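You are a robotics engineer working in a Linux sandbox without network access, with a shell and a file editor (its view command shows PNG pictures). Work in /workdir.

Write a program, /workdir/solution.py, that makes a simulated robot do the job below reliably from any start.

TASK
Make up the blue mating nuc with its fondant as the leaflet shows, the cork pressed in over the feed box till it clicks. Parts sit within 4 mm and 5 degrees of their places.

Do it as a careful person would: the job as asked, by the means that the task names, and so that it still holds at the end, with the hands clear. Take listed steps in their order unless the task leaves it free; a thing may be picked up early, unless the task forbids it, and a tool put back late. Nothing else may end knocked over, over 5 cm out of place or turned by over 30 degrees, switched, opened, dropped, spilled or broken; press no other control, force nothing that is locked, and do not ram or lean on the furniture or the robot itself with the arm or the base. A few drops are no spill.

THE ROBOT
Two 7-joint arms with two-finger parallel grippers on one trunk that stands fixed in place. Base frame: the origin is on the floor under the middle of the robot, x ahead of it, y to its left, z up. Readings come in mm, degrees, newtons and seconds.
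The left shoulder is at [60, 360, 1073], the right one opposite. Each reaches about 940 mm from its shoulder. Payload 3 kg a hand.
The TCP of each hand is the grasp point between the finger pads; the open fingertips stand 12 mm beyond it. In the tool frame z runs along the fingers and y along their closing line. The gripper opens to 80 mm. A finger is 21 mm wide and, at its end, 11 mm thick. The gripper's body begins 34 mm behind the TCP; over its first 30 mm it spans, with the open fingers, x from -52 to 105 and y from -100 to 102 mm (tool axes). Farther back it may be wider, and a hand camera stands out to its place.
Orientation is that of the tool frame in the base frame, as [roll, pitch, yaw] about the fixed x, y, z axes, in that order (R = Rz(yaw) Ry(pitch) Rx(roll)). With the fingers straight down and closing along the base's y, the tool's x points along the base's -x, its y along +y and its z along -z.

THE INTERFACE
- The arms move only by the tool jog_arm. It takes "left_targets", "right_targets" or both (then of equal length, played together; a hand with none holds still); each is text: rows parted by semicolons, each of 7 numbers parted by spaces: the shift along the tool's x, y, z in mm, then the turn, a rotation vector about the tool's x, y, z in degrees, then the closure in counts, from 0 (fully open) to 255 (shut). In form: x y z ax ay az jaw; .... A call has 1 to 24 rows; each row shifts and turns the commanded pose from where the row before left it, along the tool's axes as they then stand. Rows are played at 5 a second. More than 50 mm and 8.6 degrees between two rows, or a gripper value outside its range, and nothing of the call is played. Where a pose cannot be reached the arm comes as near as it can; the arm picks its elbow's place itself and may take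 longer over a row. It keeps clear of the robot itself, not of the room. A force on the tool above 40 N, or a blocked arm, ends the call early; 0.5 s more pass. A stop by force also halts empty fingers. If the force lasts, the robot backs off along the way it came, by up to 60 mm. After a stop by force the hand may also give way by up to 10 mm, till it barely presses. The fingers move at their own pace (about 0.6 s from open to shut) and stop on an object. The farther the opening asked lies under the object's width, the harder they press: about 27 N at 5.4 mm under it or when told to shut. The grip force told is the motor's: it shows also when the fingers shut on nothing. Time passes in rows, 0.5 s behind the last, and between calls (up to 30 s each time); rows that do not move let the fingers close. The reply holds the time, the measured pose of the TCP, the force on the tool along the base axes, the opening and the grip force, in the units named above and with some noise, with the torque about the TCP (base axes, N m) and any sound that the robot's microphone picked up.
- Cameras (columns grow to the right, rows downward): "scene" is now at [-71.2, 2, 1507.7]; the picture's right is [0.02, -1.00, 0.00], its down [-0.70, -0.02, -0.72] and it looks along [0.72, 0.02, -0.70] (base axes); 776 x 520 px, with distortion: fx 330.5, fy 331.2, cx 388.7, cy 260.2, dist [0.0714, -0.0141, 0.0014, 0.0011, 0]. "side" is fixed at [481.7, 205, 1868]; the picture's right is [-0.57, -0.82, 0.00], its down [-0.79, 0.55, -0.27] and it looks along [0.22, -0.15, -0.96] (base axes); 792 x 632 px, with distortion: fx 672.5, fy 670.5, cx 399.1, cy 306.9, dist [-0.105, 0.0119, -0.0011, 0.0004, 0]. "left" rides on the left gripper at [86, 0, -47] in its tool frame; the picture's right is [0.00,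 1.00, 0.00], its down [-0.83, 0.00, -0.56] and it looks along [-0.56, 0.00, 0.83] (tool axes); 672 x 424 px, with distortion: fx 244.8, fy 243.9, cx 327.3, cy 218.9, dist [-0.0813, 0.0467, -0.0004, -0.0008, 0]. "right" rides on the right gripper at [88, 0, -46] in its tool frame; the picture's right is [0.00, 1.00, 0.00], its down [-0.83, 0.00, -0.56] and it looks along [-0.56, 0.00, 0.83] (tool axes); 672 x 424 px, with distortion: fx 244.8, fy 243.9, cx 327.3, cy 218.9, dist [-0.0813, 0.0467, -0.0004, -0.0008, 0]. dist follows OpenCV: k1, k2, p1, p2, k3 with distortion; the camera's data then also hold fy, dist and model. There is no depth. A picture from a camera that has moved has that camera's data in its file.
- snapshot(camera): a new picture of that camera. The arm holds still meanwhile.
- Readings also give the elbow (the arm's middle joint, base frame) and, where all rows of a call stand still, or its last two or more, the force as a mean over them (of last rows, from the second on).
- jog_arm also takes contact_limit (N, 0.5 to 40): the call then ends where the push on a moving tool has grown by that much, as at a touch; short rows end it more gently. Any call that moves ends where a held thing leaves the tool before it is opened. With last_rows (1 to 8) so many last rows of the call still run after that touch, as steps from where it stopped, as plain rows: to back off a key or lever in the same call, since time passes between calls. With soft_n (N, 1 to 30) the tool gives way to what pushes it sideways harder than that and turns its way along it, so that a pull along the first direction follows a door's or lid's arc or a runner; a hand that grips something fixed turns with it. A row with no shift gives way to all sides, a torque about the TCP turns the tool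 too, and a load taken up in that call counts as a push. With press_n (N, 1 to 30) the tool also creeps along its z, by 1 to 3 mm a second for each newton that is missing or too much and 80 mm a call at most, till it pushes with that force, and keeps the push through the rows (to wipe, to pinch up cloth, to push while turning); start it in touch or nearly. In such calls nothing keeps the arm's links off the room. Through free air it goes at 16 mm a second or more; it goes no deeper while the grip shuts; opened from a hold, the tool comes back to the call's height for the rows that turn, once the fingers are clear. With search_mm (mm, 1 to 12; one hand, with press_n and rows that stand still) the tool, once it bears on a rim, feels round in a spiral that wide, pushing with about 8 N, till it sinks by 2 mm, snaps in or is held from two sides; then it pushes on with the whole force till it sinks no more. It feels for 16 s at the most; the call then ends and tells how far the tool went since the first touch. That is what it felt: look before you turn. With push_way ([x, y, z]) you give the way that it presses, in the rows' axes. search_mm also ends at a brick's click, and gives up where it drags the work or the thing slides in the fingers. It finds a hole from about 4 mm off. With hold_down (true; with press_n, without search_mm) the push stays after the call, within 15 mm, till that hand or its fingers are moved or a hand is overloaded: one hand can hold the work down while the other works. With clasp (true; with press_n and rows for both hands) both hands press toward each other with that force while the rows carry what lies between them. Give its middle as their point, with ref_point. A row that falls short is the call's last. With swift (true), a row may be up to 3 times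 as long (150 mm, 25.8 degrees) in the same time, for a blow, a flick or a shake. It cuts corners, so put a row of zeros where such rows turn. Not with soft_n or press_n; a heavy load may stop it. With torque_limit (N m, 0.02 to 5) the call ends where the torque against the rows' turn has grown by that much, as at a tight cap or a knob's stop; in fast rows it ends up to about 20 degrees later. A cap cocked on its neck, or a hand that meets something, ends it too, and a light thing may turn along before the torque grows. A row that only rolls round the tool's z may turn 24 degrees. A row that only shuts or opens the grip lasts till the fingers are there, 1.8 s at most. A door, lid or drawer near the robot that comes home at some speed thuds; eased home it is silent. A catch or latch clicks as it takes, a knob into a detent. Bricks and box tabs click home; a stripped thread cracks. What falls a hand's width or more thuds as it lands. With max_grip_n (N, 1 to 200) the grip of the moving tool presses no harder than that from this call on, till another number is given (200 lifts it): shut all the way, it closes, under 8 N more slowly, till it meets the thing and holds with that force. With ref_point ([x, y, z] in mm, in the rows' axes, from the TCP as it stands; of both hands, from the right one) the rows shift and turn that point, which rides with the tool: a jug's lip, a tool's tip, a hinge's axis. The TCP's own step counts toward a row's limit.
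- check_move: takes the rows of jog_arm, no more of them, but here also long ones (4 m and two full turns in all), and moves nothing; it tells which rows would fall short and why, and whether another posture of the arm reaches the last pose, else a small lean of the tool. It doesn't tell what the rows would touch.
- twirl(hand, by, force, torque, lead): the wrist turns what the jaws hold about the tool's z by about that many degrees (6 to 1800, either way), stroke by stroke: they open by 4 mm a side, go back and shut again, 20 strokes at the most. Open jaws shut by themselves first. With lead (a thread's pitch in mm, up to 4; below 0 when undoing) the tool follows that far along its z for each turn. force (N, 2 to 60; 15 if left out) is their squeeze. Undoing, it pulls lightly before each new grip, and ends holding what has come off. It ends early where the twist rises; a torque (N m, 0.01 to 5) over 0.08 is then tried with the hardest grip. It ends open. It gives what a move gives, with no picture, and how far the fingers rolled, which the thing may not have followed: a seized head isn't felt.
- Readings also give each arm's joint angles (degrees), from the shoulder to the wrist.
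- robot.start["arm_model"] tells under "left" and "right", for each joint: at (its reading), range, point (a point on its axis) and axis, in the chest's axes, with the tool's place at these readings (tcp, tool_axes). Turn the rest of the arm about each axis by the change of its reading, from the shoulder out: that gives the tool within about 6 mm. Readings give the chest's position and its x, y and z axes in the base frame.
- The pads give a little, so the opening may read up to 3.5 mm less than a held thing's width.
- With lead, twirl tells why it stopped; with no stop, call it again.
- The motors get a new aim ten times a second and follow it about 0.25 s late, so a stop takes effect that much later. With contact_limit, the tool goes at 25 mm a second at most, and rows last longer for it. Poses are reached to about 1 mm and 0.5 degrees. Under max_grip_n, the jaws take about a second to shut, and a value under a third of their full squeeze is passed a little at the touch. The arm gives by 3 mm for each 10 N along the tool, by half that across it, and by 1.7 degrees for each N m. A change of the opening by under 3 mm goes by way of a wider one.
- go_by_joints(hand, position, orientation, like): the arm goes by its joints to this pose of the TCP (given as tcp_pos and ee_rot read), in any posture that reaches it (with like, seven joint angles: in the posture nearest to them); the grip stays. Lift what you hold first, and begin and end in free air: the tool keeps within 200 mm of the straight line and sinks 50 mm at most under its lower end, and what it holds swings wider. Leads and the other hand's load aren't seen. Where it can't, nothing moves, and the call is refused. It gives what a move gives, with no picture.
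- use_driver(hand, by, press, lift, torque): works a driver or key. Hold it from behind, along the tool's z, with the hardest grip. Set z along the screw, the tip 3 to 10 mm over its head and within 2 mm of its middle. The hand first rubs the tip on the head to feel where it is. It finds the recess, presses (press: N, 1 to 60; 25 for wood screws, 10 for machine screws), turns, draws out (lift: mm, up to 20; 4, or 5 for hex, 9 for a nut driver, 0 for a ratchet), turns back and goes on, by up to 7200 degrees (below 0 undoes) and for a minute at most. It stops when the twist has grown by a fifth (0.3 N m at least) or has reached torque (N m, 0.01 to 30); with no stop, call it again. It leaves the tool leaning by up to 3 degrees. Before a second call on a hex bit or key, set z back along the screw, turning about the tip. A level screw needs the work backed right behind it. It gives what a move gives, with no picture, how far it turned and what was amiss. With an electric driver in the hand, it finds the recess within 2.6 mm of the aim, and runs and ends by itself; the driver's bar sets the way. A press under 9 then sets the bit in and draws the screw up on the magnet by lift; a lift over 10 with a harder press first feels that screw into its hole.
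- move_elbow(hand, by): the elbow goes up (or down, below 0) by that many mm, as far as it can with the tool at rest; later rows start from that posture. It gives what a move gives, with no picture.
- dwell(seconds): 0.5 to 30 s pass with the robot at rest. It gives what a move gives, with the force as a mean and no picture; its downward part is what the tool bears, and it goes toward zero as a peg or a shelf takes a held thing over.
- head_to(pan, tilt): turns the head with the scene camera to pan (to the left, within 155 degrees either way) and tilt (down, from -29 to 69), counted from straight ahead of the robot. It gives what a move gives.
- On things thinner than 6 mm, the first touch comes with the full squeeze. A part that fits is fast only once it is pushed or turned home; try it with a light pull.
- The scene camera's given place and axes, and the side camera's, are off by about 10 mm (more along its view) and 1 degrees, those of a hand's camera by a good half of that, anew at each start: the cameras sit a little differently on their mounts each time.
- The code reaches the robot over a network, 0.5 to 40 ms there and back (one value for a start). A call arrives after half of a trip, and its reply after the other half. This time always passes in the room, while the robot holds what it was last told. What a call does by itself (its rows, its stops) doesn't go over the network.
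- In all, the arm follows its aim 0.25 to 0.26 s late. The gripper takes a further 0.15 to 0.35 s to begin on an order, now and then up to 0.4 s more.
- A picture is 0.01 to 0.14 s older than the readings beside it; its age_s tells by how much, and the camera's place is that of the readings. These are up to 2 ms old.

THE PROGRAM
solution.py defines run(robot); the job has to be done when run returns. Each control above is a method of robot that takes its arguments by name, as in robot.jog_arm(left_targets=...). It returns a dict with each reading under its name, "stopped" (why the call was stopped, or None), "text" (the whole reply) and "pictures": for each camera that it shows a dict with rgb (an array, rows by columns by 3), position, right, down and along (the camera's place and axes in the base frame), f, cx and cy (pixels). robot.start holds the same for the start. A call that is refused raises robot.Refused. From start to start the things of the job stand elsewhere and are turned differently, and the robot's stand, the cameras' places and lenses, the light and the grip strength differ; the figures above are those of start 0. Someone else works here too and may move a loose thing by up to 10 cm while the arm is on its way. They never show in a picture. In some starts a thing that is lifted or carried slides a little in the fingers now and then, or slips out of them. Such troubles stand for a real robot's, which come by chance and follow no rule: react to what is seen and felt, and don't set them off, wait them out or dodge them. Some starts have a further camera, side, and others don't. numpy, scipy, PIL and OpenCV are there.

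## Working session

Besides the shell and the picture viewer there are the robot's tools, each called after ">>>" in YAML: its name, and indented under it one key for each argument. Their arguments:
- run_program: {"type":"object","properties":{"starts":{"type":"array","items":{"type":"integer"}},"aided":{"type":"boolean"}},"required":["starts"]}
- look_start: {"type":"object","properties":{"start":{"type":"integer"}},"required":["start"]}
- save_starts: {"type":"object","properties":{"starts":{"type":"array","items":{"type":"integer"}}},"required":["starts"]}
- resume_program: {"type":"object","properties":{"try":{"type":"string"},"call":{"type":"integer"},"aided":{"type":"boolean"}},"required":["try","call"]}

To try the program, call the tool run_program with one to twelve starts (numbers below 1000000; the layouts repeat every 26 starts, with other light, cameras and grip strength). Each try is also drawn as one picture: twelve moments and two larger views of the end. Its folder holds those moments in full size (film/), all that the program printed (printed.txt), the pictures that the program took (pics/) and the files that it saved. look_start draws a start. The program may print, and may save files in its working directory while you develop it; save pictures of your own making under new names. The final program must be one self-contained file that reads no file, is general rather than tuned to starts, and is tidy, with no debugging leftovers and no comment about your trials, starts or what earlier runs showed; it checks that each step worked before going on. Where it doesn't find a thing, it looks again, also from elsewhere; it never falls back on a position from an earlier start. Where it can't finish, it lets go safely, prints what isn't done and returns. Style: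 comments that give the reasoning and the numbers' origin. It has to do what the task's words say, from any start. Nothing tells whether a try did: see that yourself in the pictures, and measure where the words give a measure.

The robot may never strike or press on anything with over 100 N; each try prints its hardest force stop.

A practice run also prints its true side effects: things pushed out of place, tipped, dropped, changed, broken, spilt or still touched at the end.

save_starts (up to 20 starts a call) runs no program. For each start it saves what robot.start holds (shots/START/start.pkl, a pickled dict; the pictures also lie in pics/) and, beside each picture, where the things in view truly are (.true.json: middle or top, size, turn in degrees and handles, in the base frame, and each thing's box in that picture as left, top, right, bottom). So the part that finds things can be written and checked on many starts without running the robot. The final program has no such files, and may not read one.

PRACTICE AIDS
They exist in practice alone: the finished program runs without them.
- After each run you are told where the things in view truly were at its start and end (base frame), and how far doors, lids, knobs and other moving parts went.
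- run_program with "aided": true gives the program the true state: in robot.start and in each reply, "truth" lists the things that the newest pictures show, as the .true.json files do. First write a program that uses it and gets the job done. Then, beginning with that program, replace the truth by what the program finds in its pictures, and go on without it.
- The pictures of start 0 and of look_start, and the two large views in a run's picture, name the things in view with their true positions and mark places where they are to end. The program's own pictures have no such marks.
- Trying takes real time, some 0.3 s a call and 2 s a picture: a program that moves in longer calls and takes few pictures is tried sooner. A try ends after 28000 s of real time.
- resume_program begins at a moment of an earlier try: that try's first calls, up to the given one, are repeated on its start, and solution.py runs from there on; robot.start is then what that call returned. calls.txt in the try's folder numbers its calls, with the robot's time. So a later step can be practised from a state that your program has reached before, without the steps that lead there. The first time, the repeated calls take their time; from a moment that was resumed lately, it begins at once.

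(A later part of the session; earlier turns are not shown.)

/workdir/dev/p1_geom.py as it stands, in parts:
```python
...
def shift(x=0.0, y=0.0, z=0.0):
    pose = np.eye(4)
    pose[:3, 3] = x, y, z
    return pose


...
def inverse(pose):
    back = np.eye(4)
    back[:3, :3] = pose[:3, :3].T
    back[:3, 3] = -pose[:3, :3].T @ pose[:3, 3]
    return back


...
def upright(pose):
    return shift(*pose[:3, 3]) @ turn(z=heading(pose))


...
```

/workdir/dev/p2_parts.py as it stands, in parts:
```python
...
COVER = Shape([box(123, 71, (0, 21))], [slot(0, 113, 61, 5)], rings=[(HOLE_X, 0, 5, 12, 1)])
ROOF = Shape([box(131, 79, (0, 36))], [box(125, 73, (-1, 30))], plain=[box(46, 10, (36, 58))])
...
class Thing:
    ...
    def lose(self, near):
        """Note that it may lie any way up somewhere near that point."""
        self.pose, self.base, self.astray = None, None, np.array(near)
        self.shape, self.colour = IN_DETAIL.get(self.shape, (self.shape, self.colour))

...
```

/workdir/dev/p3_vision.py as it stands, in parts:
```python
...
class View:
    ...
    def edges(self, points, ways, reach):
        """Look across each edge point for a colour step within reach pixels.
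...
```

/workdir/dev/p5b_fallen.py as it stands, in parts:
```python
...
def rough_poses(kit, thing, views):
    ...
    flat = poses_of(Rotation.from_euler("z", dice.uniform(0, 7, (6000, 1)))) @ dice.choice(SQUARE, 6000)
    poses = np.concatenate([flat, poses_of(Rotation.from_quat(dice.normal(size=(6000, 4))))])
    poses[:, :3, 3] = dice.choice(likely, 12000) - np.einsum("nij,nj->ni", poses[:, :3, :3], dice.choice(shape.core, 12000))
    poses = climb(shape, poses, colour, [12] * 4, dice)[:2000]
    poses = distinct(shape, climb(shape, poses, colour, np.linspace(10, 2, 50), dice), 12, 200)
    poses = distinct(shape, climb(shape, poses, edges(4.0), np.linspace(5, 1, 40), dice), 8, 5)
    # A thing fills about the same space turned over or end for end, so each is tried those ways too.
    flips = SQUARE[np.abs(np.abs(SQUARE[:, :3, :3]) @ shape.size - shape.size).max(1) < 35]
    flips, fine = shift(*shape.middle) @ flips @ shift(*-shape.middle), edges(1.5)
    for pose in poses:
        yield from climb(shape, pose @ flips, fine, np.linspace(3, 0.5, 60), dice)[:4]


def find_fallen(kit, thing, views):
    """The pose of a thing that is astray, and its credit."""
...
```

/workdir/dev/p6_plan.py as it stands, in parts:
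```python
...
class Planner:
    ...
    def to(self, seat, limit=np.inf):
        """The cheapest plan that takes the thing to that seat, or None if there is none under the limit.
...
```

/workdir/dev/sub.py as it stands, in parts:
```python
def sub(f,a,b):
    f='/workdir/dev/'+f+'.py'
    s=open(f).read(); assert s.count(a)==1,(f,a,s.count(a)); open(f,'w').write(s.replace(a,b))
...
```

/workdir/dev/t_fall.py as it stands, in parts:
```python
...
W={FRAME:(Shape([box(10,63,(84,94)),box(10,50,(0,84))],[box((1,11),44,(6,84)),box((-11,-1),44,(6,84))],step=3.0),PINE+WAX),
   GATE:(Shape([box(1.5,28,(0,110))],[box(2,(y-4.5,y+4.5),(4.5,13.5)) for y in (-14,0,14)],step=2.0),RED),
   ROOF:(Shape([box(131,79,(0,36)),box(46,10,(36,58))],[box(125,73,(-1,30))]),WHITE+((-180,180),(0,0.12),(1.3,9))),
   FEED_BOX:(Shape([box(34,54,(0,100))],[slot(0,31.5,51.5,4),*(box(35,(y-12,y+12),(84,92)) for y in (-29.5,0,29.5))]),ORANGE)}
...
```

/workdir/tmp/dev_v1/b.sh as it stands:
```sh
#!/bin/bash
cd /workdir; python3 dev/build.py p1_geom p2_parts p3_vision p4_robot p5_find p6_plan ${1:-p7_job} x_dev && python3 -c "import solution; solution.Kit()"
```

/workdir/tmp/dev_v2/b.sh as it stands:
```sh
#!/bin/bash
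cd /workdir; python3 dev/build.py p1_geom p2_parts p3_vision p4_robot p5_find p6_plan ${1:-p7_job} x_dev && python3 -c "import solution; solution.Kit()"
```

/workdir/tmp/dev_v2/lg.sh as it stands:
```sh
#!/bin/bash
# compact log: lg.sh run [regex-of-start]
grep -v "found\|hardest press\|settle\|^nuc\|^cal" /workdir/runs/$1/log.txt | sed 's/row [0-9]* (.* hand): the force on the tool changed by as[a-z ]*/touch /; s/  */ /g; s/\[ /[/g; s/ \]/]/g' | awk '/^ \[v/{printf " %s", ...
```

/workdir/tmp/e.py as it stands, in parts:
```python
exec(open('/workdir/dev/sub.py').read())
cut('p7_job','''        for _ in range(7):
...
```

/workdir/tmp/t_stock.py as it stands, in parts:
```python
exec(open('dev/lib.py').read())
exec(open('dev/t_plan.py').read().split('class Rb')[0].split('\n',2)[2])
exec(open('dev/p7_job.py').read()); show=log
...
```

```bash
cd /workdir; sed -n 330,640p dev/p7_job.py
```

```text
        self.fresh = False

    def draw_nearer(self, step, price):
        """Slide a lid that is hard to reach to where a hand takes it for under that price. False if there is no such place."""
        kit, thing = self.kit, step.thing
        others = kit.around(thing)
        for length, angle in itertools.product(range(30, 160, 20), (180, 155, 205, 130, 230, 105, 255, 80, 280)):
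            way = turn(z=angle)[:3, 0]
            poses = [shift(*way * part) @ thing.pose for part in range(10, length + 1, 10)]
            # It may start close to a neighbour, but not come closer.
            margin = min(10, room(thing.pose, thing.shape.boxes, others))
            if all(room(pose, thing.shape.boxes, others) > margin for pose in poses):
                if self.planner(thing, poses[-1]).to(step.entry, price) and (means := plan_slide(self.rig.arms, kit, thing, poses[-1])):
                    self.slide(thing, poses[-1], *means)
                    return True
        return False

    def relay(self, step):
        """Set the part down where a hand can take it on to its seat. False if there is no such place."""
        thing, planner = step.thing, self.planner(step.thing)
        if thing.holder or planner.prices.min() == np.inf:
            return False
        for place in itertools.islice(free_places(self.kit, thing, self.survey), 60):
            if (plan := planner.to(place, 25)) and self.planner(thing, place).to(step.entry, 12):
                log(" relay", six_of(place))  # dev
                self.take(plan)
                self.set_down(plan, place @ plan.twin)
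                return True
        return False

    def free_vent(self):
        """The tall excluder keeps the hand from the vent beside it, so it moves over to the block's far slot.

        There its top has 7 mm of play, and the hand needs that too: the parting finger tips it outward.
        """
        kit = self.kit
        far = max(kit.excluder.berths, key=lambda berth: norm((kit.block.pose @ berth - kit.vent.pose)[:3, 3]))
        self.accomplish(parking(kit.excluder, far, parting=(np.sign(far[0, 3]) * 8, 0)))

    # -- Putting it down -----------------------------------------------------
    def carry(self, plan, pose):
        self.travel(plan.arm, pose @ inverse(plan.hold), apply(plan.hold, corners([plan.thing.shape.bounds])))

    def let_go(self, plan, pose, parting=(0, 0, 0)):
        arm = plan.arm
        arm.set_opening(plan.grip.width + RELEASE)
        self.held, plan.thing.pose = None, pose
        if pose[2, 2] > 0.995:
            plan.thing.astray = None
        if any(parting):
            arm.go(shift(*parting) @ arm.aim, step=2, rest=3)
        arm.go(raised(arm.aim, 60), step=20, rest=2)

    def set_down(self, plan, pose):
        """Lower a held thing to pose or till it touches, and leave it there."""
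        self.carry(plan, raised(pose, 25))
        down = pose @ inverse(plan.hold)
        last = headroom(down, hand_boxes(plan.grip.width + RELEASE), self.kit.around())
        plan.arm.shift_to(raised(down, last or -1), step=3, contact_limit=3)
        self.let_go(plan, pose)

    def put_back(self, plan):
        if (berth := berth_of(plan.thing, plan.origin)) is not None:
            plan.twin = inverse(berth) @ plan.thing.nearest_twin(berth, plan.origin)
            with contextlib.suppress(Trouble):
                self.insert(plan, parking(plan.thing, inverse(plan.thing.holder.pose) @ berth))
        if self.held and plan.arm.holding:
            self.set_down(plan, plan.origin)

    def free_hands(self):
        if self.held and self.held.arm.holding:
            self.put_back(self.held)
        if self.held:
            self.held.thing.lose(self.held.arm.pose[:3, 3])
            self.held = None
        for arm in self.rig.arms:
            if arm.opening == 0:
                arm.set_opening(min(80, arm.width + RELEASE))

    def measure(self, plan, step):
        """See with both cameras where the host stands and how the part hangs in the fingers."""
        kit, arm, thing = self.kit, plan.arm, step.thing
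        views = [arm.snapshot(), arm.other.snapshot()]
        thing.pose = pose_in_hand(kit, thing, arm.pose, plan.grip, views)
        plan.hold = inverse(arm.pose) @ thing.pose
        # Cover and roof hide the rim, which is what places the nuc best.
        found = in_place(kit, step.host, views, 4 if thing in kit.lids else 0)
        show("hold", views, kit, thing)  # dev
        thing.pose = None
        if not found:
            raise Trouble(f"the {step.host.name} is not where it was")

    def lower(self, plan, step, offset):
        """Ease the part into its seat, as far as the fingers have room. False if it caught on a rim."""
        arm, foot = plan.arm, plan.hold[:3, 3]
        seated = step.entry @ shift(*offset) @ plan.twin @ inverse(plan.hold)
        last = headroom(seated, hand_boxes(plan.grip.width + RELEASE), self.kit.around())
        # A part that has slid in the fingers touches down early. Well under the last rim, that is taken for its floor.
        low_enough = seated[2, 3] + last + (np.clip(step.mouths[-1] - 4, 3, 12) if step.mouths[-1] else 12)
        for mouth in step.mouths:
            # It stops 3 mm over each opening that it enters or is let fall into, to line up.
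            over = max(mouth + 3, last)
            if not arm.shift_to(raised(seated, over), foot, step=5, contact_limit=10):
                return arm.pose[2, 3] < low_enough
            arm.settle(raised(seated, over), foot, (0.45, 0.7, 1.2), step.seat[:3, :3])
            if over > last and not arm.go(raised(arm.aim, max(-7, last - over)), step=1.5, contact_limit=4):
                return arm.pose[2, 3] < low_enough
        left = arm.pose[2, 3] - seated[2, 3] - last
        if left < 10 or arm.go(raised(arm.aim, 8 - left), step=5, contact_limit=12):
            left = arm.pose[2, 3] - seated[2, 3] - (last or -2)
            if left > 1:
                arm.go(raised(arm.aim, -left), step=1.5, contact_limit=3)
        log("  down", round(last, 1), apply(inverse(step.entry), (arm.pose @ plan.hold)[:3, 3]), arm.reading("ft_force"), arm.width)  # dev
        return arm.pose[2, 3] < low_enough

    def insert(self, plan, step):
        arm = plan.arm

        def over():
            return raised(step.entry @ plan.twin, step.mouths[0] + 20)

        self.carry(plan, over())
        self.watch(arm.other, step)
        # Should it catch although freshly measured, it is tried a little to each side.
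        for offset in ((0, 0), (0, 0), (0.8, 0), (-0.8, 0), (0, 1.2), (0, -1.2), (1.6, 0), (-1.6, 0)):
            if arm.holding:
                self.measure(plan, step)
            down = arm.holding and self.lower(plan, step, offset)
            if not arm.holding:
                raise Trouble("the part slipped out")
            if down:
                self.let_go(plan, step.entry @ plan.twin, step.seat[:3, :2] @ step.parting)
                return
            arm.shift_to(over() @ inverse(plan.hold), step=15, rest=2)
        raise Trouble("it does not go in")

    def press(self, step):
        """Push the cork home with the shut fingertips: with 15 N, or up to 30 N while no click has been heard."""
        arm = self.rig.nearest(step.seat)
        touch = tool(apply(step.seat, [0, 0, CORK.bounds[1, 2]]), arm.coordinates(arm.aim)[5]) @ shift(z=-TIP)
        arm.opening = 0
        self.travel(arm, raised(touch, 40))
        arm.settle(raised(touch, 10))
        arm.go(raised(arm.aim, -14), step=1.5, contact_limit=3)
        # The arm gives 3 mm for each 10 N, so each step adds about 5 N.
        while arm.reading("ft_force")[2] < (15 if self.rig.clicks else 30) and arm.aim[2, 3] > touch[2, 3] - 18:
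            if not arm.go(raised(arm.aim, -2), rest=2):
                break
        log("  pressed", round(arm.pose[2, 3] - touch[2, 3], 1), arm.reading("ft_force"), self.rig.clicks)  # dev
        arm.go(raised(touch, 60), step=20, rest=2)
        arm.set_opening(40)
        self.watch(arm.other, step)

    # -- Checking ------------------------------------------------------------
    def inspect(self, step):
        """See where the part has come to rest: by the hand over it and the watching one, else from all round."""
        kit, thing, worth = self.kit, step.thing, 0.0
        arm = self.rig.nearest(thing.pose)
        if norm((arm.pose - thing.pose)[:3, 3]) < 260:
            views = [arm.snapshot(), arm.other.snapshot()]
            pose, worth = pose_near_seat(kit, thing, upright(thing.pose), step.play, views)
        if worth < 0.35:
            log("  unsure", round(worth, 2))  # dev
            views = self.views_round(arm, thing.pose[:3, 3])
            pose, worth = pose_near_seat(kit, thing, upright(thing.pose), step.play, views)
        thing.pose, thing.base = pose, step.host if pose[2, 3] < step.seat[2, 3] + 4 else None
        log(" placed", six_of(inverse(step.goal @ shift(*thing.shape.middle)) @ pose @ shift(*thing.shape.middle)), round(worth, 2))  # dev
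        show("done", views, kit, thing)  # dev
        if worth < 0.3:
            thing.lose(pose[:3, 3])
            raise Trouble(f"the {thing.name} is not to be seen at its seat")

    def align(self, step):
        """Slide a part that lies loose on its seat till its corners are within 2 mm of their places."""
        for _ in range(4):
            if step.miss() < 2 or not (means := plan_slide(self.rig.arms, self.kit, step.thing, step.goal)):
                break
            self.slide(step.thing, step.goal, *means)
            self.watch(means[0].other, step)
            self.inspect(step)

    # -- The steps -----------------------------------------------------------
    def bring(self, step):
        """Take the part to its seat; False if it was only moved to where that will be easier."""
        kit, thing = self.kit, step.thing
        self.search(thing)
        planner = self.planner(thing)
        plan = planner.to(step.entry, 60)
        if not plan and thing is kit.vent and thing.base is kit.excluder.base is kit.block:
            self.free_vent()
            plan = self.planner(thing).to(step.entry)
        price = plan.price if plan else np.inf
        on_bench = abs(thing.pose[2, 3] - TABLE) < 3 and thing.pose[2, 2] > 0.995
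        if price > 13 and thing in kit.lids and on_bench and planner.prices.min() > 8:
            if self.draw_nearer(step, 9) or self.draw_nearer(step, price - 4):
                return False
        if price > 14 and thing.astray is not None and (handover := plan_handover(kit, planner, step.entry)):
            plan = self.hand_over(*handover, step)
        elif price > 20 and self.relay(step):
            return False
        elif plan:
            self.take(plan)
        else:
            self.shunned.clear()  # they deserve another try if there is nothing else
            raise Trouble(f"no hand gets at the {thing.name}")
        self.rig.clicks = 0
        self.insert(plan, step)
        return True

    def attempt(self, step):
        thing = step.thing
        self.search(step.host)
        if thing.astray is not None:
            self.track_down(step)
        if not (thing.placed or self.bring(step)):
            self.resurvey()
            return False
        self.inspect(step)
        if thing.base is step.host and step.play > 3:
            self.align(step)
        if thing is self.kit.cork and thing.placed:
            self.press(step)
            self.inspect(step)
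        return thing.base is step.host

    def accomplish(self, step):
        """Try till the part sits. After any trouble the hands are emptied and the whole bench is looked over again."""
        thing, troubled, last = step.thing, False, step.seat
        for tries in range(8):
            last = last if thing.pose is None else thing.pose
            try:
                if troubled:
                    self.free_hands()
                    if tries >= 3 and not thing.placed and thing.astray is None:
                        thing.lose(last[:3, 3])  # it may have been knocked over, and only seem to stand
                    self.resurvey()
                    troubled = False
                if self.attempt(step):
                    return
            except Trouble as trouble:
                log("TROUBLE", thing.name, trouble, "t", self.rig.last["time"])  # dev
                troubled, reason = True, trouble
        raise reason if troubled else Trouble(f"the {thing.name} does not stay on its seat")

    def steps(self):
        """The leaflet's steps in their order."""
        kit, nuc = self.kit, self.kit.nuc
        yield Step(kit.gate, nuc, shift(GATE_X, 0, 8), [112])
        yield Step(kit.vent, nuc, shift(VENT_X, 0, 50), [70])
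        yield Step(kit.excluder, nuc, shift(EXCLUDER_X, 0, FLOOR), [RIM - FLOOR])
        yield Step(kit.feed_box, nuc, shift(FEED_X, 0, FLOOR), [RIM - FLOOR])
        # Only in the middle of the feed box can the fingers follow a block down. The second has
        # to fall the last 35 mm beside the first and may jostle it, so that is looked at again.
        first = Step(kit.fondant[0], nuc, shift(FEED_X, 23.5, 16), [RIM - 16], 9, (0, -23.5))
        yield first
        yield Step(kit.fondant[1], nuc, shift(FEED_X, -23.5, 16), [RIM - 16], 9, (0, -1))
        yield first
        for frame, x in zip(kit.frames, FRAME_XS[::-1]):
            yield Step(frame, nuc, shift(x, 0, 25), [95, 11])
        cover = Step(kit.cover, nuc, shift(z=RIM), [0], 9)
        yield cover
        yield Step(kit.cork, kit.cover, shift(HOLE_X, 0, 0), [5])
        yield cover  # nothing but friction holds it while the cork is pressed
        yield Step(kit.roof, nuc, shift(z=111), [30, 9], 3)

    def build(self):
        self.calibrate()
        self.take_stock()
        with contextlib.suppress(Trouble):  # what stays hidden may show once other parts are out of the way
            self.search(*self.kit.things)
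        for step in itertools.islice(self.steps(), FIRST, None):
            log("STEP", step.thing.name, "t", self.rig.last["time"])  # dev
            self.accomplish(step)
            self.doubts.pop(step.thing, None)
            if step.thing.placed and not step.fulfilled():
                self.doubts[step.thing] = f"The {step.thing.name} may sit more than 4 mm or 5 degrees from its place."
            elif step.thing is self.kit.cork and not self.rig.clicks:
                self.doubts[step.thing] = "The cork was pressed in, but no click was heard."

    def run(self):
        faults = Trouble, self.rig.robot.Refused
        try:
            self.build()
        except faults as fault:
            print(f"Stopped: {fault}.")
        for tidy in (self.free_hands, *(functools.partial(self.stand_aside, arm) for arm in self.rig.arms)):
            with contextlib.suppress(*faults):
                tidy()
        undone = [thing.name for thing in self.kit.things if thing.grips and not thing.placed]
        print(f"Not in place: {', '.join(undone)}." if undone else "The nuc is made up.", *self.doubts.values())


def run(robot):
    guarded(Job(robot).run)  # dev
```

```bash
cd /workdir; for f in x_dev x_exp t_fall t_plan lib; do echo "## $f"; cat dev/$f.py; done; cat dev/t_fall.sh dev/b.sh dev/lg.sh; ls runs/02[7-9]* runs/03* | head -80
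```

```text
## x_dev
import pickle, time
np.set_printoptions(suppress=True, linewidth=200, precision=1)
_N = [0, 0]
FIRST = 0
def log(*a):
    with open('log.txt', 'a') as f: print(*a, file=f)
def show(tag, views, kit, thing):
    _N[0] += 1
    D = []
    for v in views:
        d = dict(v.__dict__); d['rgb'] = v.rgb.astype(np.uint8); d['maps'] = {}; d['camera'] = dict(v.camera.__dict__); D.append(d)
    ix = lambda t: None if t is None else kit.things.index(t)
    pickle.dump((D, [t.pose for t in kit.things], ix(thing), [ix(t.base) for t in kit.things]), open('v%03d_%s.pkl' % (_N[0], tag), 'wb'))
    log("   [v%d]" % _N[0])
def heard(r, arguments):
    _N[1] += 1
    odd = [l[:170] for l in r["text"].splitlines() if not l.startswith(("time", "left_", "right_", "chest", "head", "stopped", "hardest", "stops so")) and "joints allow" not in l]
    if odd:
        log("  HEARD", r["time"], odd, r.get("heard"))
def guarded(f):
    import traceback
    try:
        f()
    except Exception as e:
        log(traceback.format_exc()[-700:]); print("CRASH", repr(e))
## x_exp
def run(robot):
    job = Job(robot); rig = job.rig; kit = job.kit
    job.calibrate(); job.take_stock()
    rng = np.random.default_rng(int(kit.nuc.pose[0, 3] * 100))
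    steps = {s.thing: s for s in job.steps()}
    names = {"roof": "nuc roof"}
    for thing in (kit.gate, kit.excluder, kit.vent, kit.frames[0], kit.fondant[0], kit.cork, kit.feed_box, kit.cover, kit.roof):
        try:
            job.fresh = True
            if thing.pose is None or not (plan := job.planner(thing).to(steps[thing].entry)):
                continue
            job.take(plan)
            part = rng.uniform(0.25, 0.8)
            goal = steps[thing].entry @ plan.twin
            goal[:3, 3] = (1 - part) * plan.origin[:3, 3] + part * goal[:3, 3]
            goal[2, 3] = kit.cruise
            job.carry(plan, goal @ turn(*rng.normal(0, 5, 3)))
            plan.arm.set_opening(min(80, plan.grip.width + 20)); job.held = None
            plan.arm.go(raised(plan.arm.aim, 50), rest=3)
            views = job.overview()
            truth = [t for t in rig.last["truth"] if t["name"] == names.get(thing.name, thing.name)] if isinstance(rig.last["truth"], list) else rig.last["truth"]
            if isinstance(truth, dict):
                truth = [t for t in truth["things"] if t["name"] == names.get(thing.name, thing.name)]
            known = [k.pose[:3, 3] for k in kit.known if k.name == thing.name]
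            truth = max(truth, key=lambda t: min([norm(np.array(t["centre"][:2]) - k[:2]) for k in known], default=0))
            log("DROP", thing.name, list(goal[:3, 3].round()), truth)
            point = np.array(truth["centre"]) + rng.normal(0, 20, 3)
            views += job.views_round(rig.left if point[1] > 0 else rig.right, point)
            show("drop", views, kit, thing)
        except Exception as e:
            log("FAIL", thing.name, repr(e))
            job.free_hands()
_run = run
def run(robot): guarded(lambda: _run(robot))
## t_fall
exec(open('dev/lib.py').read()); exec(open('dev/p5b_fallen.py').read())
import re,ast,os
WAX=(33,48),(0.6,1),(0.3,9)
W={FRAME:(Shape([box(10,63,(84,94)),box(10,50,(0,84))],[box((1,11),44,(6,84)),box((-11,-1),44,(6,84))],step=3.0),PINE+WAX),
   GATE:(Shape([box(1.5,28,(0,110))],[box(2,(y-4.5,y+4.5),(4.5,13.5)) for y in (-14,0,14)],step=2.0),RED),
   ROOF:(Shape([box(131,79,(0,36)),box(46,10,(36,58))],[box(125,73,(-1,30))]),WHITE+((-180,180),(0,0.12),(1.3,9))),
   FEED_BOX:(Shape([box(34,54,(0,100))],[slot(0,31.5,51.5,4),*(box(35,(y-12,y+12),(84,92)) for y in (-29.5,0,29.5))]),ORANGE)}
np.set_printoptions(suppress=True,precision=0)
if os.environ.get('V'): log=print
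def cases():
    for f in sorted(glob.glob('runs/*/v*_drop.pkl')):
        run,n=f.split('/')[1],int(f.split('/v')[1][:3])
        L=open(f'runs/{run}/log.txt').read().split(f'[v{n}]')[0]; l=L[L.rindex('DROP'):].split('\n')[0]
        yield run,n,ast.literal_eval(l[l.index('{'):]),[float(x) for x in re.findall(r'float64\((.*?)\)',l)]
if __name__=='__main__':
  ims=[]; KITS=pickle.load(open('tmp/fall_kits.pkl','rb'))
  for k,(run,n,tr,at) in enumerate(cases()):
    if len(sys.argv)>1 and str(k) not in sys.argv[1:]: continue
    V,kit,th=getv(run,n)
    for t,p in zip(kit.things,KITS[k]): t.pose=p
    if 'WHOLE' in globals(): W=WHOLE
    th.shape,th.colour=W.get(th.shape,(th.shape,th.colour))
    out=[]
    for views in ((V[:2],V) if os.environ.get('TWO') else (V,)):
        t=time.time(); pose,worth=find_fallen(kit,th,views,at,280)
        out.append('none' if pose is None else f"{worth:.2f} off {norm(apply(pose,th.shape.middle)-tr['centre']):5.1f} tilt {np.degrees(np.arccos(np.clip(pose[2,2],-1,1))):3.0f} {time.time()-t:.0f}s")
    print(k,run,th.name[:8].ljust(8),tr['centre'],'tilt',tr['tilt'],' | '.join(out),flush=True)
    th.pose=pose if pose is not None else shift(*tr['centre'])
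    c=np.array(tr['centre']); v=V[2]; px=v.project(c).astype(int); im=cv2.copyMakeBorder(overlay(v,kit,th,2) if pose is not None else overlay(v,kit,kit.nuc,2),700,700,700,700,0)
    w=200 if th.shape in (ROOF,COVER) else 60 if th.shape is CORK else 130
    px=np.clip(px,0,[671,423]); im=cv2.resize(im[700+2*px[1]-w:700+2*px[1]+w,700+2*px[0]-w:700+2*px[0]+w],(240,240),interpolation=cv2.INTER_AREA); cv2.putText(im,str(k),(3,16),0,.6,(255,255,255),2); ims.append(im)
  montage(ims,min(7,len(ims)),os.environ.get('OUT','tmp/a.png'))
## t_plan
exec(open('dev/t_load.py').read())
for f in ['p1_geom','p2_parts','p3_vision','p4_robot','p5_find','p6_plan']: exec(open(f'dev/{f}.py').read())
def truekit(s):
    kit=Kit();T=truth(s);used=[]
    for th in kit.things:
        for i,t in enumerate(T):
            if (t['name']=='mating nuc' if th is kit.nuc else th.name in t['name']) and i not in used: th.pose=truepose(t);used.append(i);break
    kit.block.pose=upright(kit.excluder.pose)@shift(0,0,-6)
    if kit.stand.pose is None: kit.stand.pose=shift(*np.mean([f.pose[:3,3] for f in kit.frames],0))@turn(z=heading(kit.frames[0].pose))@shift(z=-24)
    return kit
class Rb: pass
if __name__=='__main__':
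  for s in map(int,sys.argv[1:]):
    rb=Rb();rb.start=pickle.load(open(f'shots/{s}/start.pkl','rb'));g=Rig(rb);kit=truekit(s);N=kit.nuc.pose;out=[];t0=time.time()
    seq=[(kit.gate,N@shift(GATE_X,0,8)),(kit.excluder,kit.block.pose@shift(-55,0,6)),(kit.vent,N@shift(VENT_X,0,50)),(kit.excluder,N@shift(EXCLUDER_X,0,12)),(kit.feed_box,N@shift(FEED_X,0,12))]
    seq+=[(f,N@shift(FEED_X,y,16)) for f,y in zip(kit.fondant,(0,-23.5))]+[(f,N@shift(x,0,25)) for f,x in zip(kit.frames,FRAME_XS)]
    seq+=[(kit.cover,N@shift(z=120)),(kit.cork,N@shift(70,0,120)),(kit.roof,N@shift(z=111))]
    for th,seat in seq:
        if os.environ.get('LAST') and th not in (kit.cover,kit.roof): th.pose=seat; continue
        p=Planner(g.arms,kit,th,upright(th.pose)).to(seat)
        if p:
            c=p.arm.coordinates(upright(th.pose)@p.grip.take)
            out.append('%s %s%d,%d/%.0f'%(th.name.split()[0][:4],p.arm.side[0].upper(),round(c[4]),round(c[3]),p.price)+(str(apply(p.grip.take,[0,0,TIP]).round().astype(int)) if th in (kit.cover,kit.roof) else ''))
        else: out.append(th.name.upper()+'!!!')
        th.pose=seat if th is not kit.fondant[0] else seat@shift(y=23.5)
        if os.environ.get('FIRST') and th is kit.fondant[1]: break
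    print(s,'%.0fs'%(time.time()-t0),' '.join(out))
## lib
# usage: v.py run_dir n [n...]  -> tmp/a.png with overlays
exec(open('dev/t_load.py').read())
for f in ['p1_geom','p2_parts','p3_vision','p4_robot','p5_find','p5b_fallen','p6_plan']: exec(open(f'dev/{f}.py').read())
def getv(run,n):
    D,P,k,*B=pickle.load(open((glob.glob(f'runs/{run}*/v{int(n):03d}_*.pkl')+glob.glob(f'runs/{run}*/v{int(n):02d}_*.pkl'))[0],'rb'));V=[]
    for d in D:
        v=View.__new__(View);v.__dict__.update(d);v.rgb=v.rgb.astype(np.float32);c=Camera();c.__dict__.update(d['camera']);v.camera=c;V.append(v)
    kit=Kit()
    if int(run[:3])<=20: kit.things[10],kit.things[11]=kit.things[11],kit.things[10]
    for t,p in zip(kit.things,P): t.pose=p
    if B:
        for t,b in zip(kit.things,B[0]): t.base=None if b is None else kit.things[b]
    th=kit.things[k]
    if int(run[:3])<=20: kit.things[10],kit.things[11]=kit.things[11],kit.things[10]
    return V,kit,th
def overlay(v,kit,th,s=1):
    im=cv2.resize(np.clip(v.rgb*95/v.camera.grey,0,255).astype(np.uint8)[:,:,::-1],None,fx=s,fy=s,interpolation=cv2.INTER_CUBIC).copy()
    for t,col in ((kit.nuc,(0,255,255)),(th,(0,255,0))):
        if t.pose is None: continue
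        idx=v.outline(t.shape,t.pose,kit.around(t))
        for u in v.project(apply(t.pose,t.shape.points[idx])): cv2.circle(im,tuple(np.round(((u+.5)*s-.5)*16).astype(int)),int(8*s**.5),col,-1,cv2.LINE_AA,4)
    return im
def crop(v,kit,th,s=5,w=60,dots=True):
    c=v.project(apply(th.pose,th.shape.middle)).astype(int)
    im=overlay(v,kit,th,s) if dots else cv2.resize(np.clip(v.rgb*95/v.camera.grey,0,255).astype(np.uint8)[:,:,::-1],None,fx=s,fy=s,interpolation=cv2.INTER_CUBIC)
    im=cv2.copyMakeBorder(im,w*s,w*s,w*s,w*s,0)
    return im[c[1]*s:(c[1]+2*w)*s,c[0]*s:(c[0]+2*w)*s]
def montage(ims,n=3,path='tmp/a.png'):
    ims=list(ims)
    while len(ims)%n: ims.append(ims[0]*0)
    cv2.imwrite(path,np.vstack([np.hstack(ims[i:i+n]) for i in range(0,len(ims),n)]))
log=lambda *a: None
#!/bin/bash
cd /workdir; export OMP_NUM_THREADS=1
OUT=tmp/a.png python3 dev/t_fall.py $(seq 0 16) > tmp/f1.txt 2>&1 &
OUT=tmp/b.png python3 dev/t_fall.py $(seq 17 33) > tmp/f2.txt 2>&1; wait; cat tmp/f1.txt tmp/f2.txt | sed 's/_start[0-9]*//; s/\.0,/,/g; s/\.0]/]/'
#!/bin/bash
cd /workdir; python3 dev/build.py p1_geom p2_parts p3_vision p4_robot p5_find p5b_fallen p6_plan ${1:-p7_job} x_dev && python3 -c "import solution; solution.Kit()"
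#!/bin/bash
# compact log: lg.sh run [regex-of-start]
grep -v "found\|^  at\|hardest press\|settle\|^nuc\|^cal" /workdir/runs/$1/log.txt | sed 's/row [0-9]* (.* hand): the force on the tool changed by as[a-z ]*/touch /; s/  */ /g; s/\[ /[/g; s/ \]/]/g' | awk '/^ \[v/{printf " %s",$1; next}{printf "\n%s",$0}' | cut -c1-170
runs/027_start151:
calls.txt
film
film.png
log.txt
pics
printed.txt
solution.py
v001_stock.pkl
v002_take.pkl
v003_take.pkl
v004_drop.pkl
v005_take.pkl
v006_take.pkl
v007_drop.pkl
v008_take.pkl
v009_take.pkl
v010_take.pkl
v011_drop.pkl
v012_take.pkl
v013_take.pkl
v014_drop.pkl
v015_take.pkl
v016_take.pkl
v017_take.pkl
v018_take.pkl
v019_drop.pkl
v020_take.pkl
v021_take.pkl
v022_take.pkl
v023_take.pkl
v024_drop.pkl

runs/028_start153:
calls.txt
film
film.png
log.txt
pics
printed.txt
solution.py
v001_stock.pkl
v002_take.pkl
v003_take.pkl
v004_drop.pkl
v005_take.pkl
v006_take.pkl
v007_drop.pkl
v008_take.pkl
v009_take.pkl
v010_drop.pkl
v011_take.pkl
v012_take.pkl
v013_drop.pkl
v014_take.pkl
v015_take.pkl
v016_drop.pkl
v017_take.pkl
v018_take.pkl
v019_drop.pkl
v020_take.pkl
v021_take.pkl
v022_take.pkl
v023_take.pkl
v024_drop.pkl
v025_take.pkl
v026_take.pkl
v027_drop.pkl

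runs/029_start155:
calls.txt
film
film.png
log.txt
pics
printed.txt
solution.py
v001_stock.pkl
v002_take.pkl
v003_take.pkl
```

```bash
cd /workdir; export OMP_NUM_THREADS=1
python3 - <<'E'
exec(open('/workdir/dev/sub.py').read())
s=open('dev/t_plan.py').read().replace("upright(th.pose)).to(seat)","upright(th.pose),th.grips).to(seat,60)")
open('dev/t_plan.py','w').write(s)
s=open('dev/t_fall.py').read()
a=s.index("WAX=");b=s.index("np.set_printoptions")
s=s[:a]+s[b:]
s=s.replace("; exec(open('dev/p5b_fallen.py').read())","")
s=s.replace("""    if 'WHOLE' in globals(): W=WHOLE
    th.shape,th.colour=W.get(th.shape,(th.shape,th.colour))
""","    th.lose(at)\n").replace("find_fallen(kit,th,views,at,280)","find_fallen(kit,th,views)")
s=s.replace("    th.pose=pose if pose is not None else","    pickle.dump(pose,open(f'tmp/fallpose{k}.pkl','wb'))\n    th.pose=pose if pose is not None else")
s=s.replace("th.shape in (ROOF,COVER)","th in kit.lids")
open('dev/t_fall.py','w').write(s)
E
cat dev/sub.py; ls shots | tr '\n' ' '
(python3 dev/t_plan.py $(seq 0 12) > tmp/p1.txt 2>&1 & python3 dev/t_plan.py $(seq 13 25) > tmp/p2.txt 2>&1; wait); cat tmp/p1.txt tmp/p2.txt | cut -c1-260
```

```text
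def sub(f,a,b):
    f='/workdir/dev/'+f+'.py'
    s=open(f).read(); assert s.count(a)==1,(f,a,s.count(a)); open(f,'w').write(s.replace(a,b))
def cut(f,a,b,new):
    """replace from the start of a up to (not including) b"""
    f='/workdir/dev/'+f+'.py'
    s=open(f).read(); assert s.count(a)==1,(f,a,s.count(a)); i=s.index(a); j=s.index(b,i+1) if b else len(s); open(f,'w').write(s[:i]+new+s[j:])
0 1 10 11 12 13 14 15 16 17 18 19 2 20 21 22 23 24 25 3 4 5 6 7 8 9 0 10s entr L15,0/5 quee L25,0/2 vent R25,0/9 quee L15,0/2 feed R0,0/8 fond R0,0/0 fond R0,0/9 comb L0,0/6 comb L0,0/6 comb L0,0/6 comb L0,0/4 inne R0,0/1[ 0 66  7] cork R-25,0/3 roof L0,5/7[ 0  0 41]
1 9s entr L15,0/5 quee L20,0/2 vent L25,0/11 quee L15,0/2 feed R0,0/7 fond R-25,0/9 fond R0,0/9 comb L0,0/6 comb L0,0/6 comb L0,0/6 comb L0,0/4 inne R0,-5/3[  0 -66   7] cork R0,0/0 roof L-5,5/7[ 0  0 41]
2 9s entr R25,0/10 quee R-25,0/6 vent R-30,0/12 quee R30,0/5 feed R0,0/9 fond R0,0/0 fond R0,0/9 comb L0,0/6 comb L0,0/6 comb L0,0/6 comb L0,0/4 inne R0,0/0[  0 -66   7] cork R0,0/0 roof L0,0/3[ 0  0 38]
3 7s entr L25,0/8 quee R25,0/7 vent R15,0/7 quee L25,0/3 feed R0,0/8 fond R0,0/0 fond R0,0/9 comb L0,0/6 comb L0,0/6 comb L0,0/6 comb L-5,0/5 inne R0,0/2[-40  66   7] cork R0,0/0 roof L-5,0/2[ 0  0 38]
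4 9s entr L10,0/3 quee L15,0/2 vent L25,0/8 quee L10,0/1 feed R0,0/8 fond R0,0/0 fond R0,0/9 comb L0,0/6 comb L0,0/6 comb L0,0/6 comb L0,0/4 inne R0,5/13[ 0 66  7] cork R0,0/0 roof L10,5/11[ 0  0 44]
5 11s entr R-30,0/11 quee R30,0/5 vent R-30,0/10 quee R30,0/5 feed R0,0/7 fond R0,0/0 fond R-15,0/11 comb L0,0/6 comb L0,0/6 comb L0,0/6 comb L0,0/4 inne R0,0/0[  0 -66   7] cork R0,0/0 roof L-10,0/7[ 0  0 41]
6 6s entr R15,0/5 quee R15,0/2 vent R5,0/4 quee R15,0/2 feed R0,0/10 fond R0,0/0 fond R0,0/9 comb L0,0/6 comb L0,0/6 comb L0,0/6 comb L0,0/4 inne R0,0/1[ 0 66  7] cork R0,0/0 ROOF!!!
7 7s entr L25,0/10 quee R30,0/6 vent R-30,0/11 quee L30,0/4 feed R0,0/10 fond R0,0/0 fond R0,0/9 comb L0,0/6 comb L0,0/6 comb L0,0/6 comb L0,0/4 inne R0,0/0[  0 -66   7] cork R0,0/0 roof L0,5/6[ 0  0 41]
8 8s entr R15,0/5 quee R20,0/2 vent R10,0/5 quee R20,0/2 feed R0,0/7 fond R0,0/0 fond R-35,0/19 comb L0,0/6 comb R0,0/7 comb R0,0/6 comb R0,0/4 inne R0,0/4[-118    0    7] cork R0,0/0 roof L-20,0/7[ 0  0 41]
9 10s entr L10,0/3 quee L15,0/2 vent L15,0/9 quee L10,0/1 feed L0,0/7 fond R0,0/0 fond R0,0/9 comb L0,0/6 comb L0,0/6 comb L0,0/6 comb L0,0/4 inne R0,0/0[  0 -66   7] cork R-30,0/4 roof L0,0/4[ 0  0 38]
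10 10s entr L20,0/6 quee L30,0/6 vent R-30,0/18 quee L20,0/2 feed R0,0/7 fond R0,0/0 fond R0,0/9 comb L0,0/6 comb L0,0/6 comb L0,0/6 comb L0,0/4 inne R0,0/0[  0 -66   7] cork R0,0/0 roof L0,0/4[ 0  0 38]
11 6s entr R15,0/5 quee R15,0/2 vent R0,0/3 quee R15,0/2 feed R0,0/10 fond R0,0/0 fond R0,0/9 comb L0,0/6 comb L0,0/6 comb L0,0/6 comb L0,0/4 inne R5,0/3[ 0 66  7] cork R0,0/0 roof L-5,0/4[ 0  0 38]
12 8s entr L5,0/3 quee L15,0/2 vent R15,0/6 quee L-5,0/1 feed R0,0/8 fond R0,0/0 fond R0,0/9 comb L0,0/6 comb L0,0/6 comb L0,0/6 comb L0,0/4 inne R-5,0/2[  0 -66   7] cork R-5,0/1 roof L0,5/7[ 0  0 41]
13 10s entr L15,0/5 quee L20,0/3 vent R15,0/13 quee L15,0/2 feed R0,0/7 fond R0,0/0 fond R0,0/9 comb L0,0/6 comb L0,0/6 comb L0,0/6 comb L0,0/4 inne R0,0/0[  0 -66   7] cork R0,0/0 roof L0,5/6[ 0  0 41]
14 8s entr L-30,0/11 quee R30,0/6 vent R5,0/4 quee L-30,0/6 feed R0,0/7 fond R0,0/0 fond R0,0/9 comb L0,0/6 comb L0,0/6 comb L0,0/6 comb L0,0/4 inne R0,0/0[  0 -66   7] cork R0,0/0 roof L5,0/4[ 0  0 38]
15 8s entr L-10,0/4 quee L20,0/2 vent L30,0/10 quee L10,0/1 feed L0,0/9 fond R0,0/0 fond R0,0/9 comb L0,0/6 comb L0,0/6 comb L0,0/6 comb L0,0/4 inne R0,0/0[  0 -66   7] cork R0,0/0 roof L0,0/3[ 0  0 38]
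16 9s entr L15,0/5 quee L25,0/2 vent R30,0/9 quee L15,0/2 feed R0,0/7 fond R0,0/0 fond R0,0/9 comb L0,0/6 comb L0,0/6 comb L0,0/6 comb L0,0/4 inne R0,0/0[  0 -66   7] cork R0,0/0 roof L0,0/4[ 0  0 38]
17 9s entr L15,0/5 quee L15,0/2 vent R10,0/13 quee L15,0/2 feed R0,0/8 fond R0,0/0 fond R0,0/9 comb L0,0/6 comb L0,0/6 comb L0,0/6 comb L0,0/4 inne R0,0/0[  0 -66   7] cork R0,0/0 roof L0,0/2[ 0  0 38]
18 9s entr L-30,0/10 quee L-30,0/7 vent L25,0/19 quee L-30,0/5 feed R0,0/8 fond R0,0/0 fond R0,0/9 comb L0,0/6 comb L0,0/6 comb L0,0/6 comb L0,0/4 inne R0,0/0[  0 -66   7] cork R0,0/0 roof L0,0/5[ 0  0 38]
19 8s entr L15,0/6 quee L25,0/3 vent R15,0/7 quee L20,0/2 feed R0,0/8 fond R0,0/0 fond R0,0/9 comb L0,0/6 comb L0,0/6 comb L0,0/6 comb L0,0/4 inne R0,0/0[  0 -66   7] cork R0,0/0 roof L-5,0/5[ 0  0 38]
20 9s entr L15,0/5 quee L20,0/8 vent R25,0/13 quee L15,0/2 feed R0,0/7 fond R0,0/0 fond R0,0/9 comb L0,0/6 comb L0,0/6 comb L0,0/6 comb L0,0/4 inne R0,0/0[  0 -66   7] cork R0,0/0 roof L0,0/5[ 0  0 38]
21 9s entr L20,0/6 quee L25,0/7 vent R-30,0/12 quee L20,0/3 feed R0,0/7 fond R0,0/0 fond R0,0/9 comb L0,0/6 comb L0,0/6 comb L0,0/6 comb L0,0/4 inne R0,0/0[  0 -66   7] cork R0,0/0 roof L0,0/5[ 0  0 38]
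22 8s entr L-5,0/3 quee L-10,0/1 vent L15,0/6 quee L-5,0/1 feed R0,0/9 fond L0,0/0 fond R0,0/9 comb L0,0/6 comb L0,0/6 comb L0,0/6 comb L0,0/4 inne R0,0/5[80 66  7] cork R0,0/0 ROOF!!!
23 8s entr L25,0/9 quee R30,0/6 vent R10,0/5 quee L30,0/4 feed R0,0/7 fond R0,0/0 fond R0,0/9 comb L0,0/6 comb L0,0/6 comb L0,0/6 comb L0,0/4 inne R0,0/1[ 0 66  7] cork R0,0/0 roof L-5,0/6[ 0  0 38]
24 8s entr L-5,0/3 quee L10,0/1 vent L10,0/6 quee L-5,0/0 feed L0,0/9 fond L0,0/0 fond R0,0/9 comb L0,0/6 comb L0,0/6 comb L0,0/6 comb L0,0/4 INNER COVER!!! cork R0,0/0 roof L0,5/8[ 0  0 41]
25 10s entr L20,0/6 quee L30,0/6 vent R-30,0/14 quee L20,0/2 feed R0,0/7 fond R0,0/0 fond R0,0/9 comb L0,0/6 comb L0,0/6 comb L0,0/6 comb L0,0/4 inne R0,0/0[  0 -66   7] cork R0,0/0 roof L0,0/0[ 0  0 38]
```

```bash
cd /workdir; time bash dev/t_fall.sh
```

```text
0 027 entrance [696, 257, 747] tilt 87 0.92 off   1.6 tilt  87 24s
1 027 queen ex [847, 39, 767] tilt 90 0.98 off   1.6 tilt  90 20s
2 027 comb fra [656, 136, 812] tilt 0 0.91 off   1.3 tilt   0 23s
3 027 fondant  [725, -277, 783] tilt 180 0.74 off   0.8 tilt   0 18s
4 027 feed box [641, -214, 774] tilt 90 0.86 off   0.5 tilt  90 19s
5 027 roof     [765, 134, 836] tilt 44 0.59 off  21.3 tilt 137 21s
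6 028 entrance [653, 46, 807] tilt 8 0.48 off   2.0 tilt   8 24s
7 028 queen ex [824, 11, 767] tilt 90 0.70 off   0.4 tilt  90 18s
8 028 vent scr [758, -143, 761] tilt 90 0.76 off   1.8 tilt  91 18s
9 028 comb fra [646, -37, 762] tilt 90 0.46 off 176.1 tilt  91 20s
10 028 fondant  [613, -280, 787] tilt 0 0.88 off   1.8 tilt   0 16s
11 028 cork     [885, -315, 755] tilt 0 0.81 off   1.4 tilt   2 12s
12 028 inner co [840, -300, 750] tilt 0 0.86 off   0.4 tilt   0 16s
13 028 roof     [717, 8, 870] tilt 14 0.54 off   0.9 tilt  14 20s
14 029 entrance [761, 151, 741] tilt 90 0.82 off   1.8 tilt  90 16s
15 029 queen ex [641, 54, 861] tilt 90 0.68 off   1.1 tilt  90 24s
16 029 vent scr [827, -156, 746] tilt 90 0.32 off 325.7 tilt   1 17s
17 029 comb fra [573, 112, 872] tilt 92 0.73 off   0.5 tilt  92 26s
18 029 fondant  [748, -198, 774] tilt 81 0.71 off   1.2 tilt  81 17s
19 029 feed box [675, -123, 790] tilt 0 0.75 off   1.2 tilt   0 19s
20 029 roof     [849, 187, 770] tilt 170 0.58 off   1.3 tilt 172 18s
21 030 entrance [752, 210, 741] tilt 90 0.88 off   1.5 tilt  90 20s
22 030 queen ex [833, -24, 783] tilt 90 0.81 off   0.8 tilt  90 20s
23 030 cork     [726, -255, 754] tilt 0 0.90 off   0.8 tilt   2 15s
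24 030 roof     [777, 179, 840] tilt 92 0.50 off  22.6 tilt  88 18s
25 031 entrance [732, 33, 752] tilt 90 0.85 off   1.1 tilt  90 19s
26 031 queen ex [781, -85, 796] tilt 5 0.92 off   0.8 tilt   5 17s
27 031 comb fra [721, 76, 801] tilt 75 0.86 off   0.9 tilt  75 19s
28 031 fondant  [669, -225, 783] tilt 0 0.91 off   0.4 tilt   0 17s
29 031 cork     [965, -293, 757] tilt 90 0.80 off   0.5 tilt  91 12s
30 031 feed box [711, -364, 794] tilt 90 0.94 off   1.0 tilt  90 16s
31 031 roof     [690, 3, 888] tilt 1 0.85 off   0.3 tilt   1 19s
real	5m44.013s
user	8m59.293s
sys	1m5.429s
```

View /workdir/tmp/a.png

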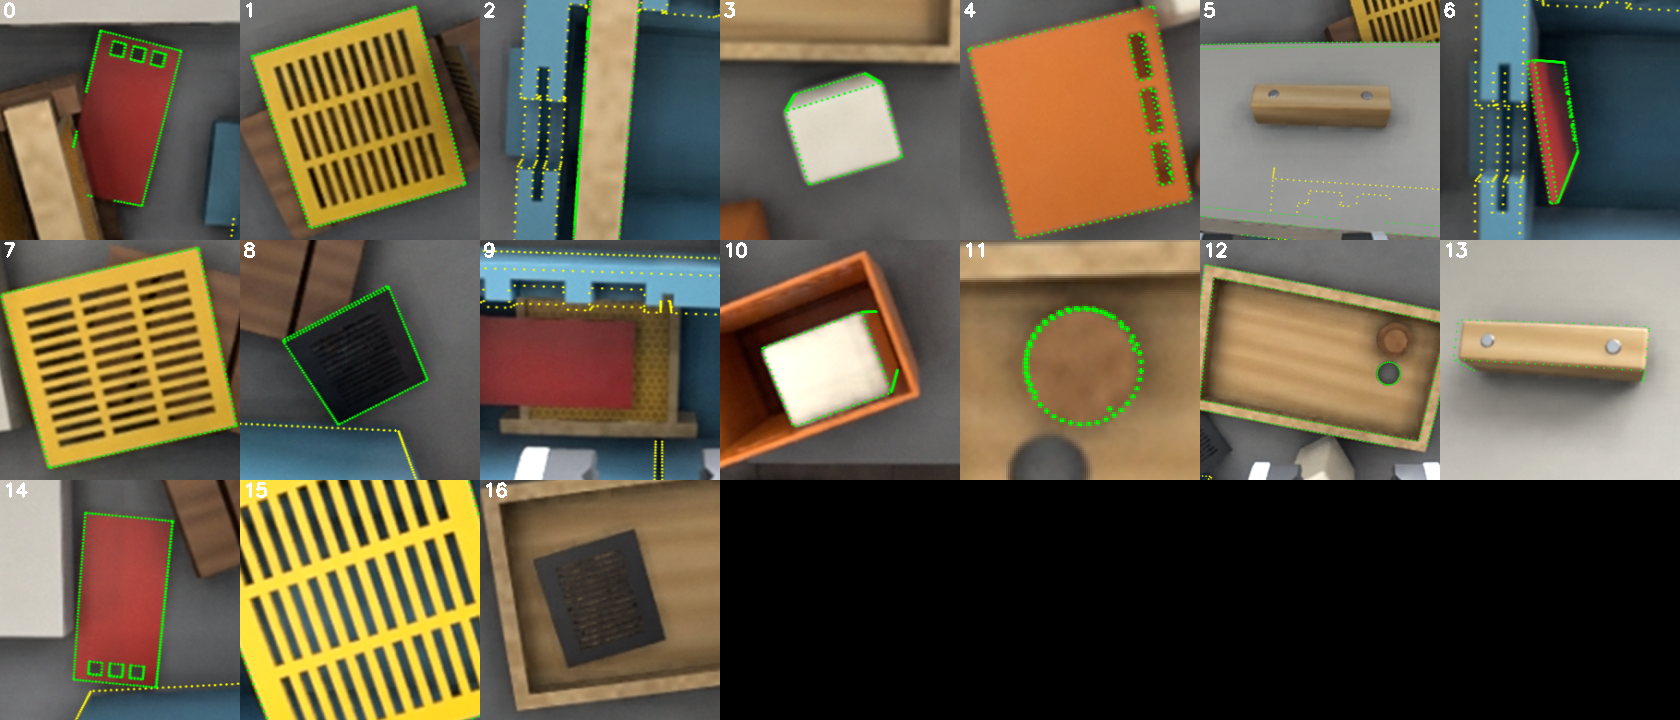

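View /workdir/tmp/b.png

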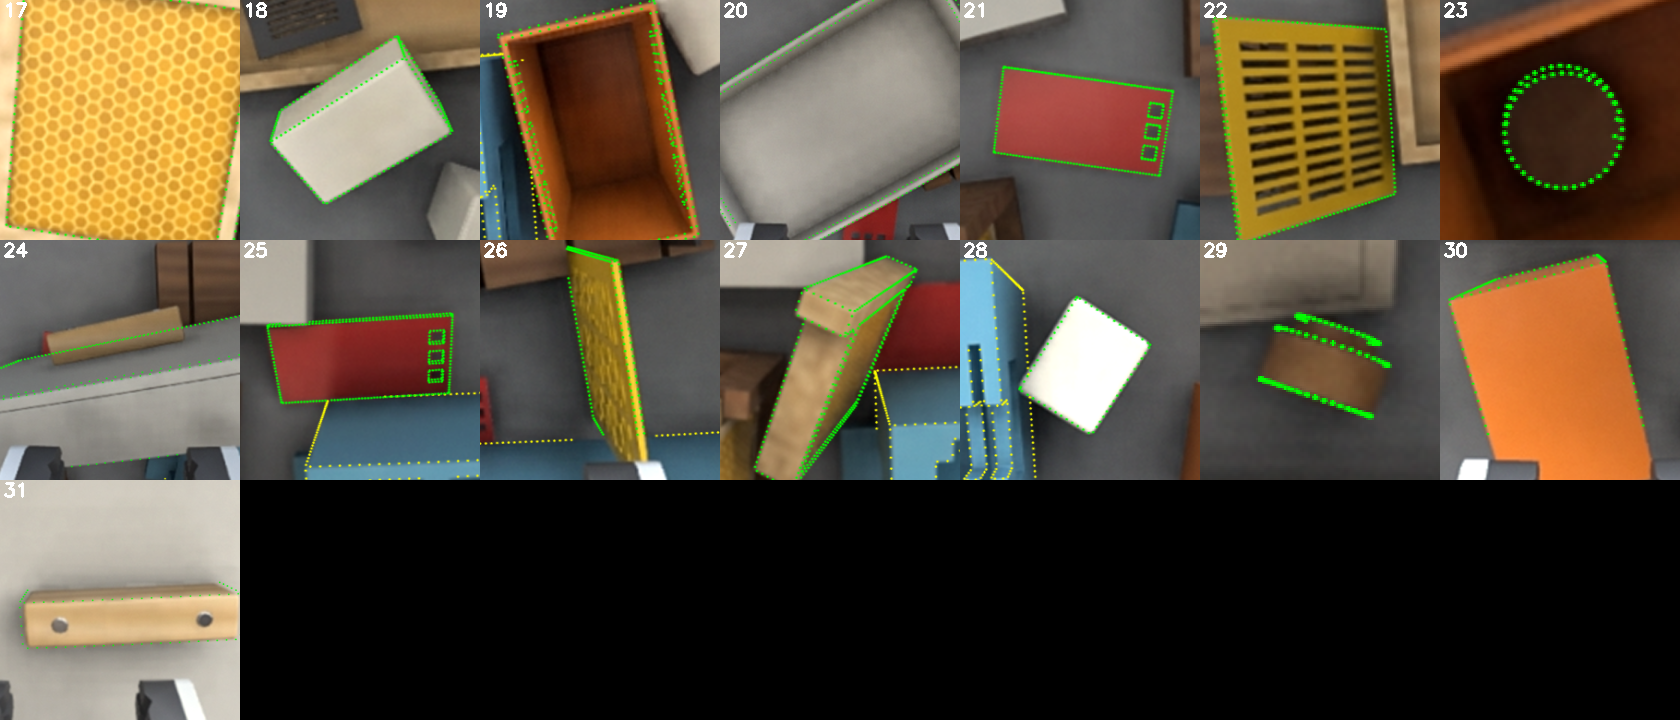

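```bash
cd /workdir; export OMP_NUM_THREADS=1
python3 - <<'E'
exec(open('/workdir/dev/sub.py').read())
sub('p5b_fallen',"""    flips, fine = shift(*shape.middle) @ flips @ shift(*-shape.middle), edges(1.5)""",
"""    pivot = shift(*shape.points.mean(0))
    flips, fine = pivot @ flips @ inverse(pivot), edges(1.5)""")
E
(python3 dev/t_fall.py 5 24 20 13 31 > tmp/f1.txt 2>&1 & OUT=tmp/b.png python3 dev/t_fall.py 17 27 2 4 29 > tmp/f2.txt 2>&1; wait); cat tmp/f1.txt tmp/f2.txt
```

```text
5 027_start151 roof     [765.0, 134.0, 836.0] tilt 44 0.90 off   0.7 tilt  43 24s
13 028_start153 roof     [717.0, 8.0, 870.0] tilt 14 0.54 off   0.9 tilt  14 22s
20 029_start155 roof     [849.0, 187.0, 770.0] tilt 170 0.62 off  22.4 tilt  10 18s
24 030_start157 roof     [777.0, 179.0, 840.0] tilt 92 0.57 off   0.7 tilt  92 19s
31 031_start161 roof     [690.0, 3.0, 888.0] tilt 1 0.85 off   0.3 tilt   1 19s
2 027_start151 comb fra [656.0, 136.0, 812.0] tilt 0 0.91 off   1.3 tilt   0 26s
4 027_start151 feed box [641.0, -214.0, 774.0] tilt 90 0.86 off   0.5 tilt  90 19s
17 029_start155 comb fra [573.0, 112.0, 872.0] tilt 92 0.73 off   0.5 tilt  92 23s
27 031_start161 comb fra [721.0, 76.0, 801.0] tilt 75 0.86 off   0.9 tilt  75 19s
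29 031_start161 cork     [965.0, -293.0, 757.0] tilt 90 0.81 off   0.6 tilt  91 12s
```

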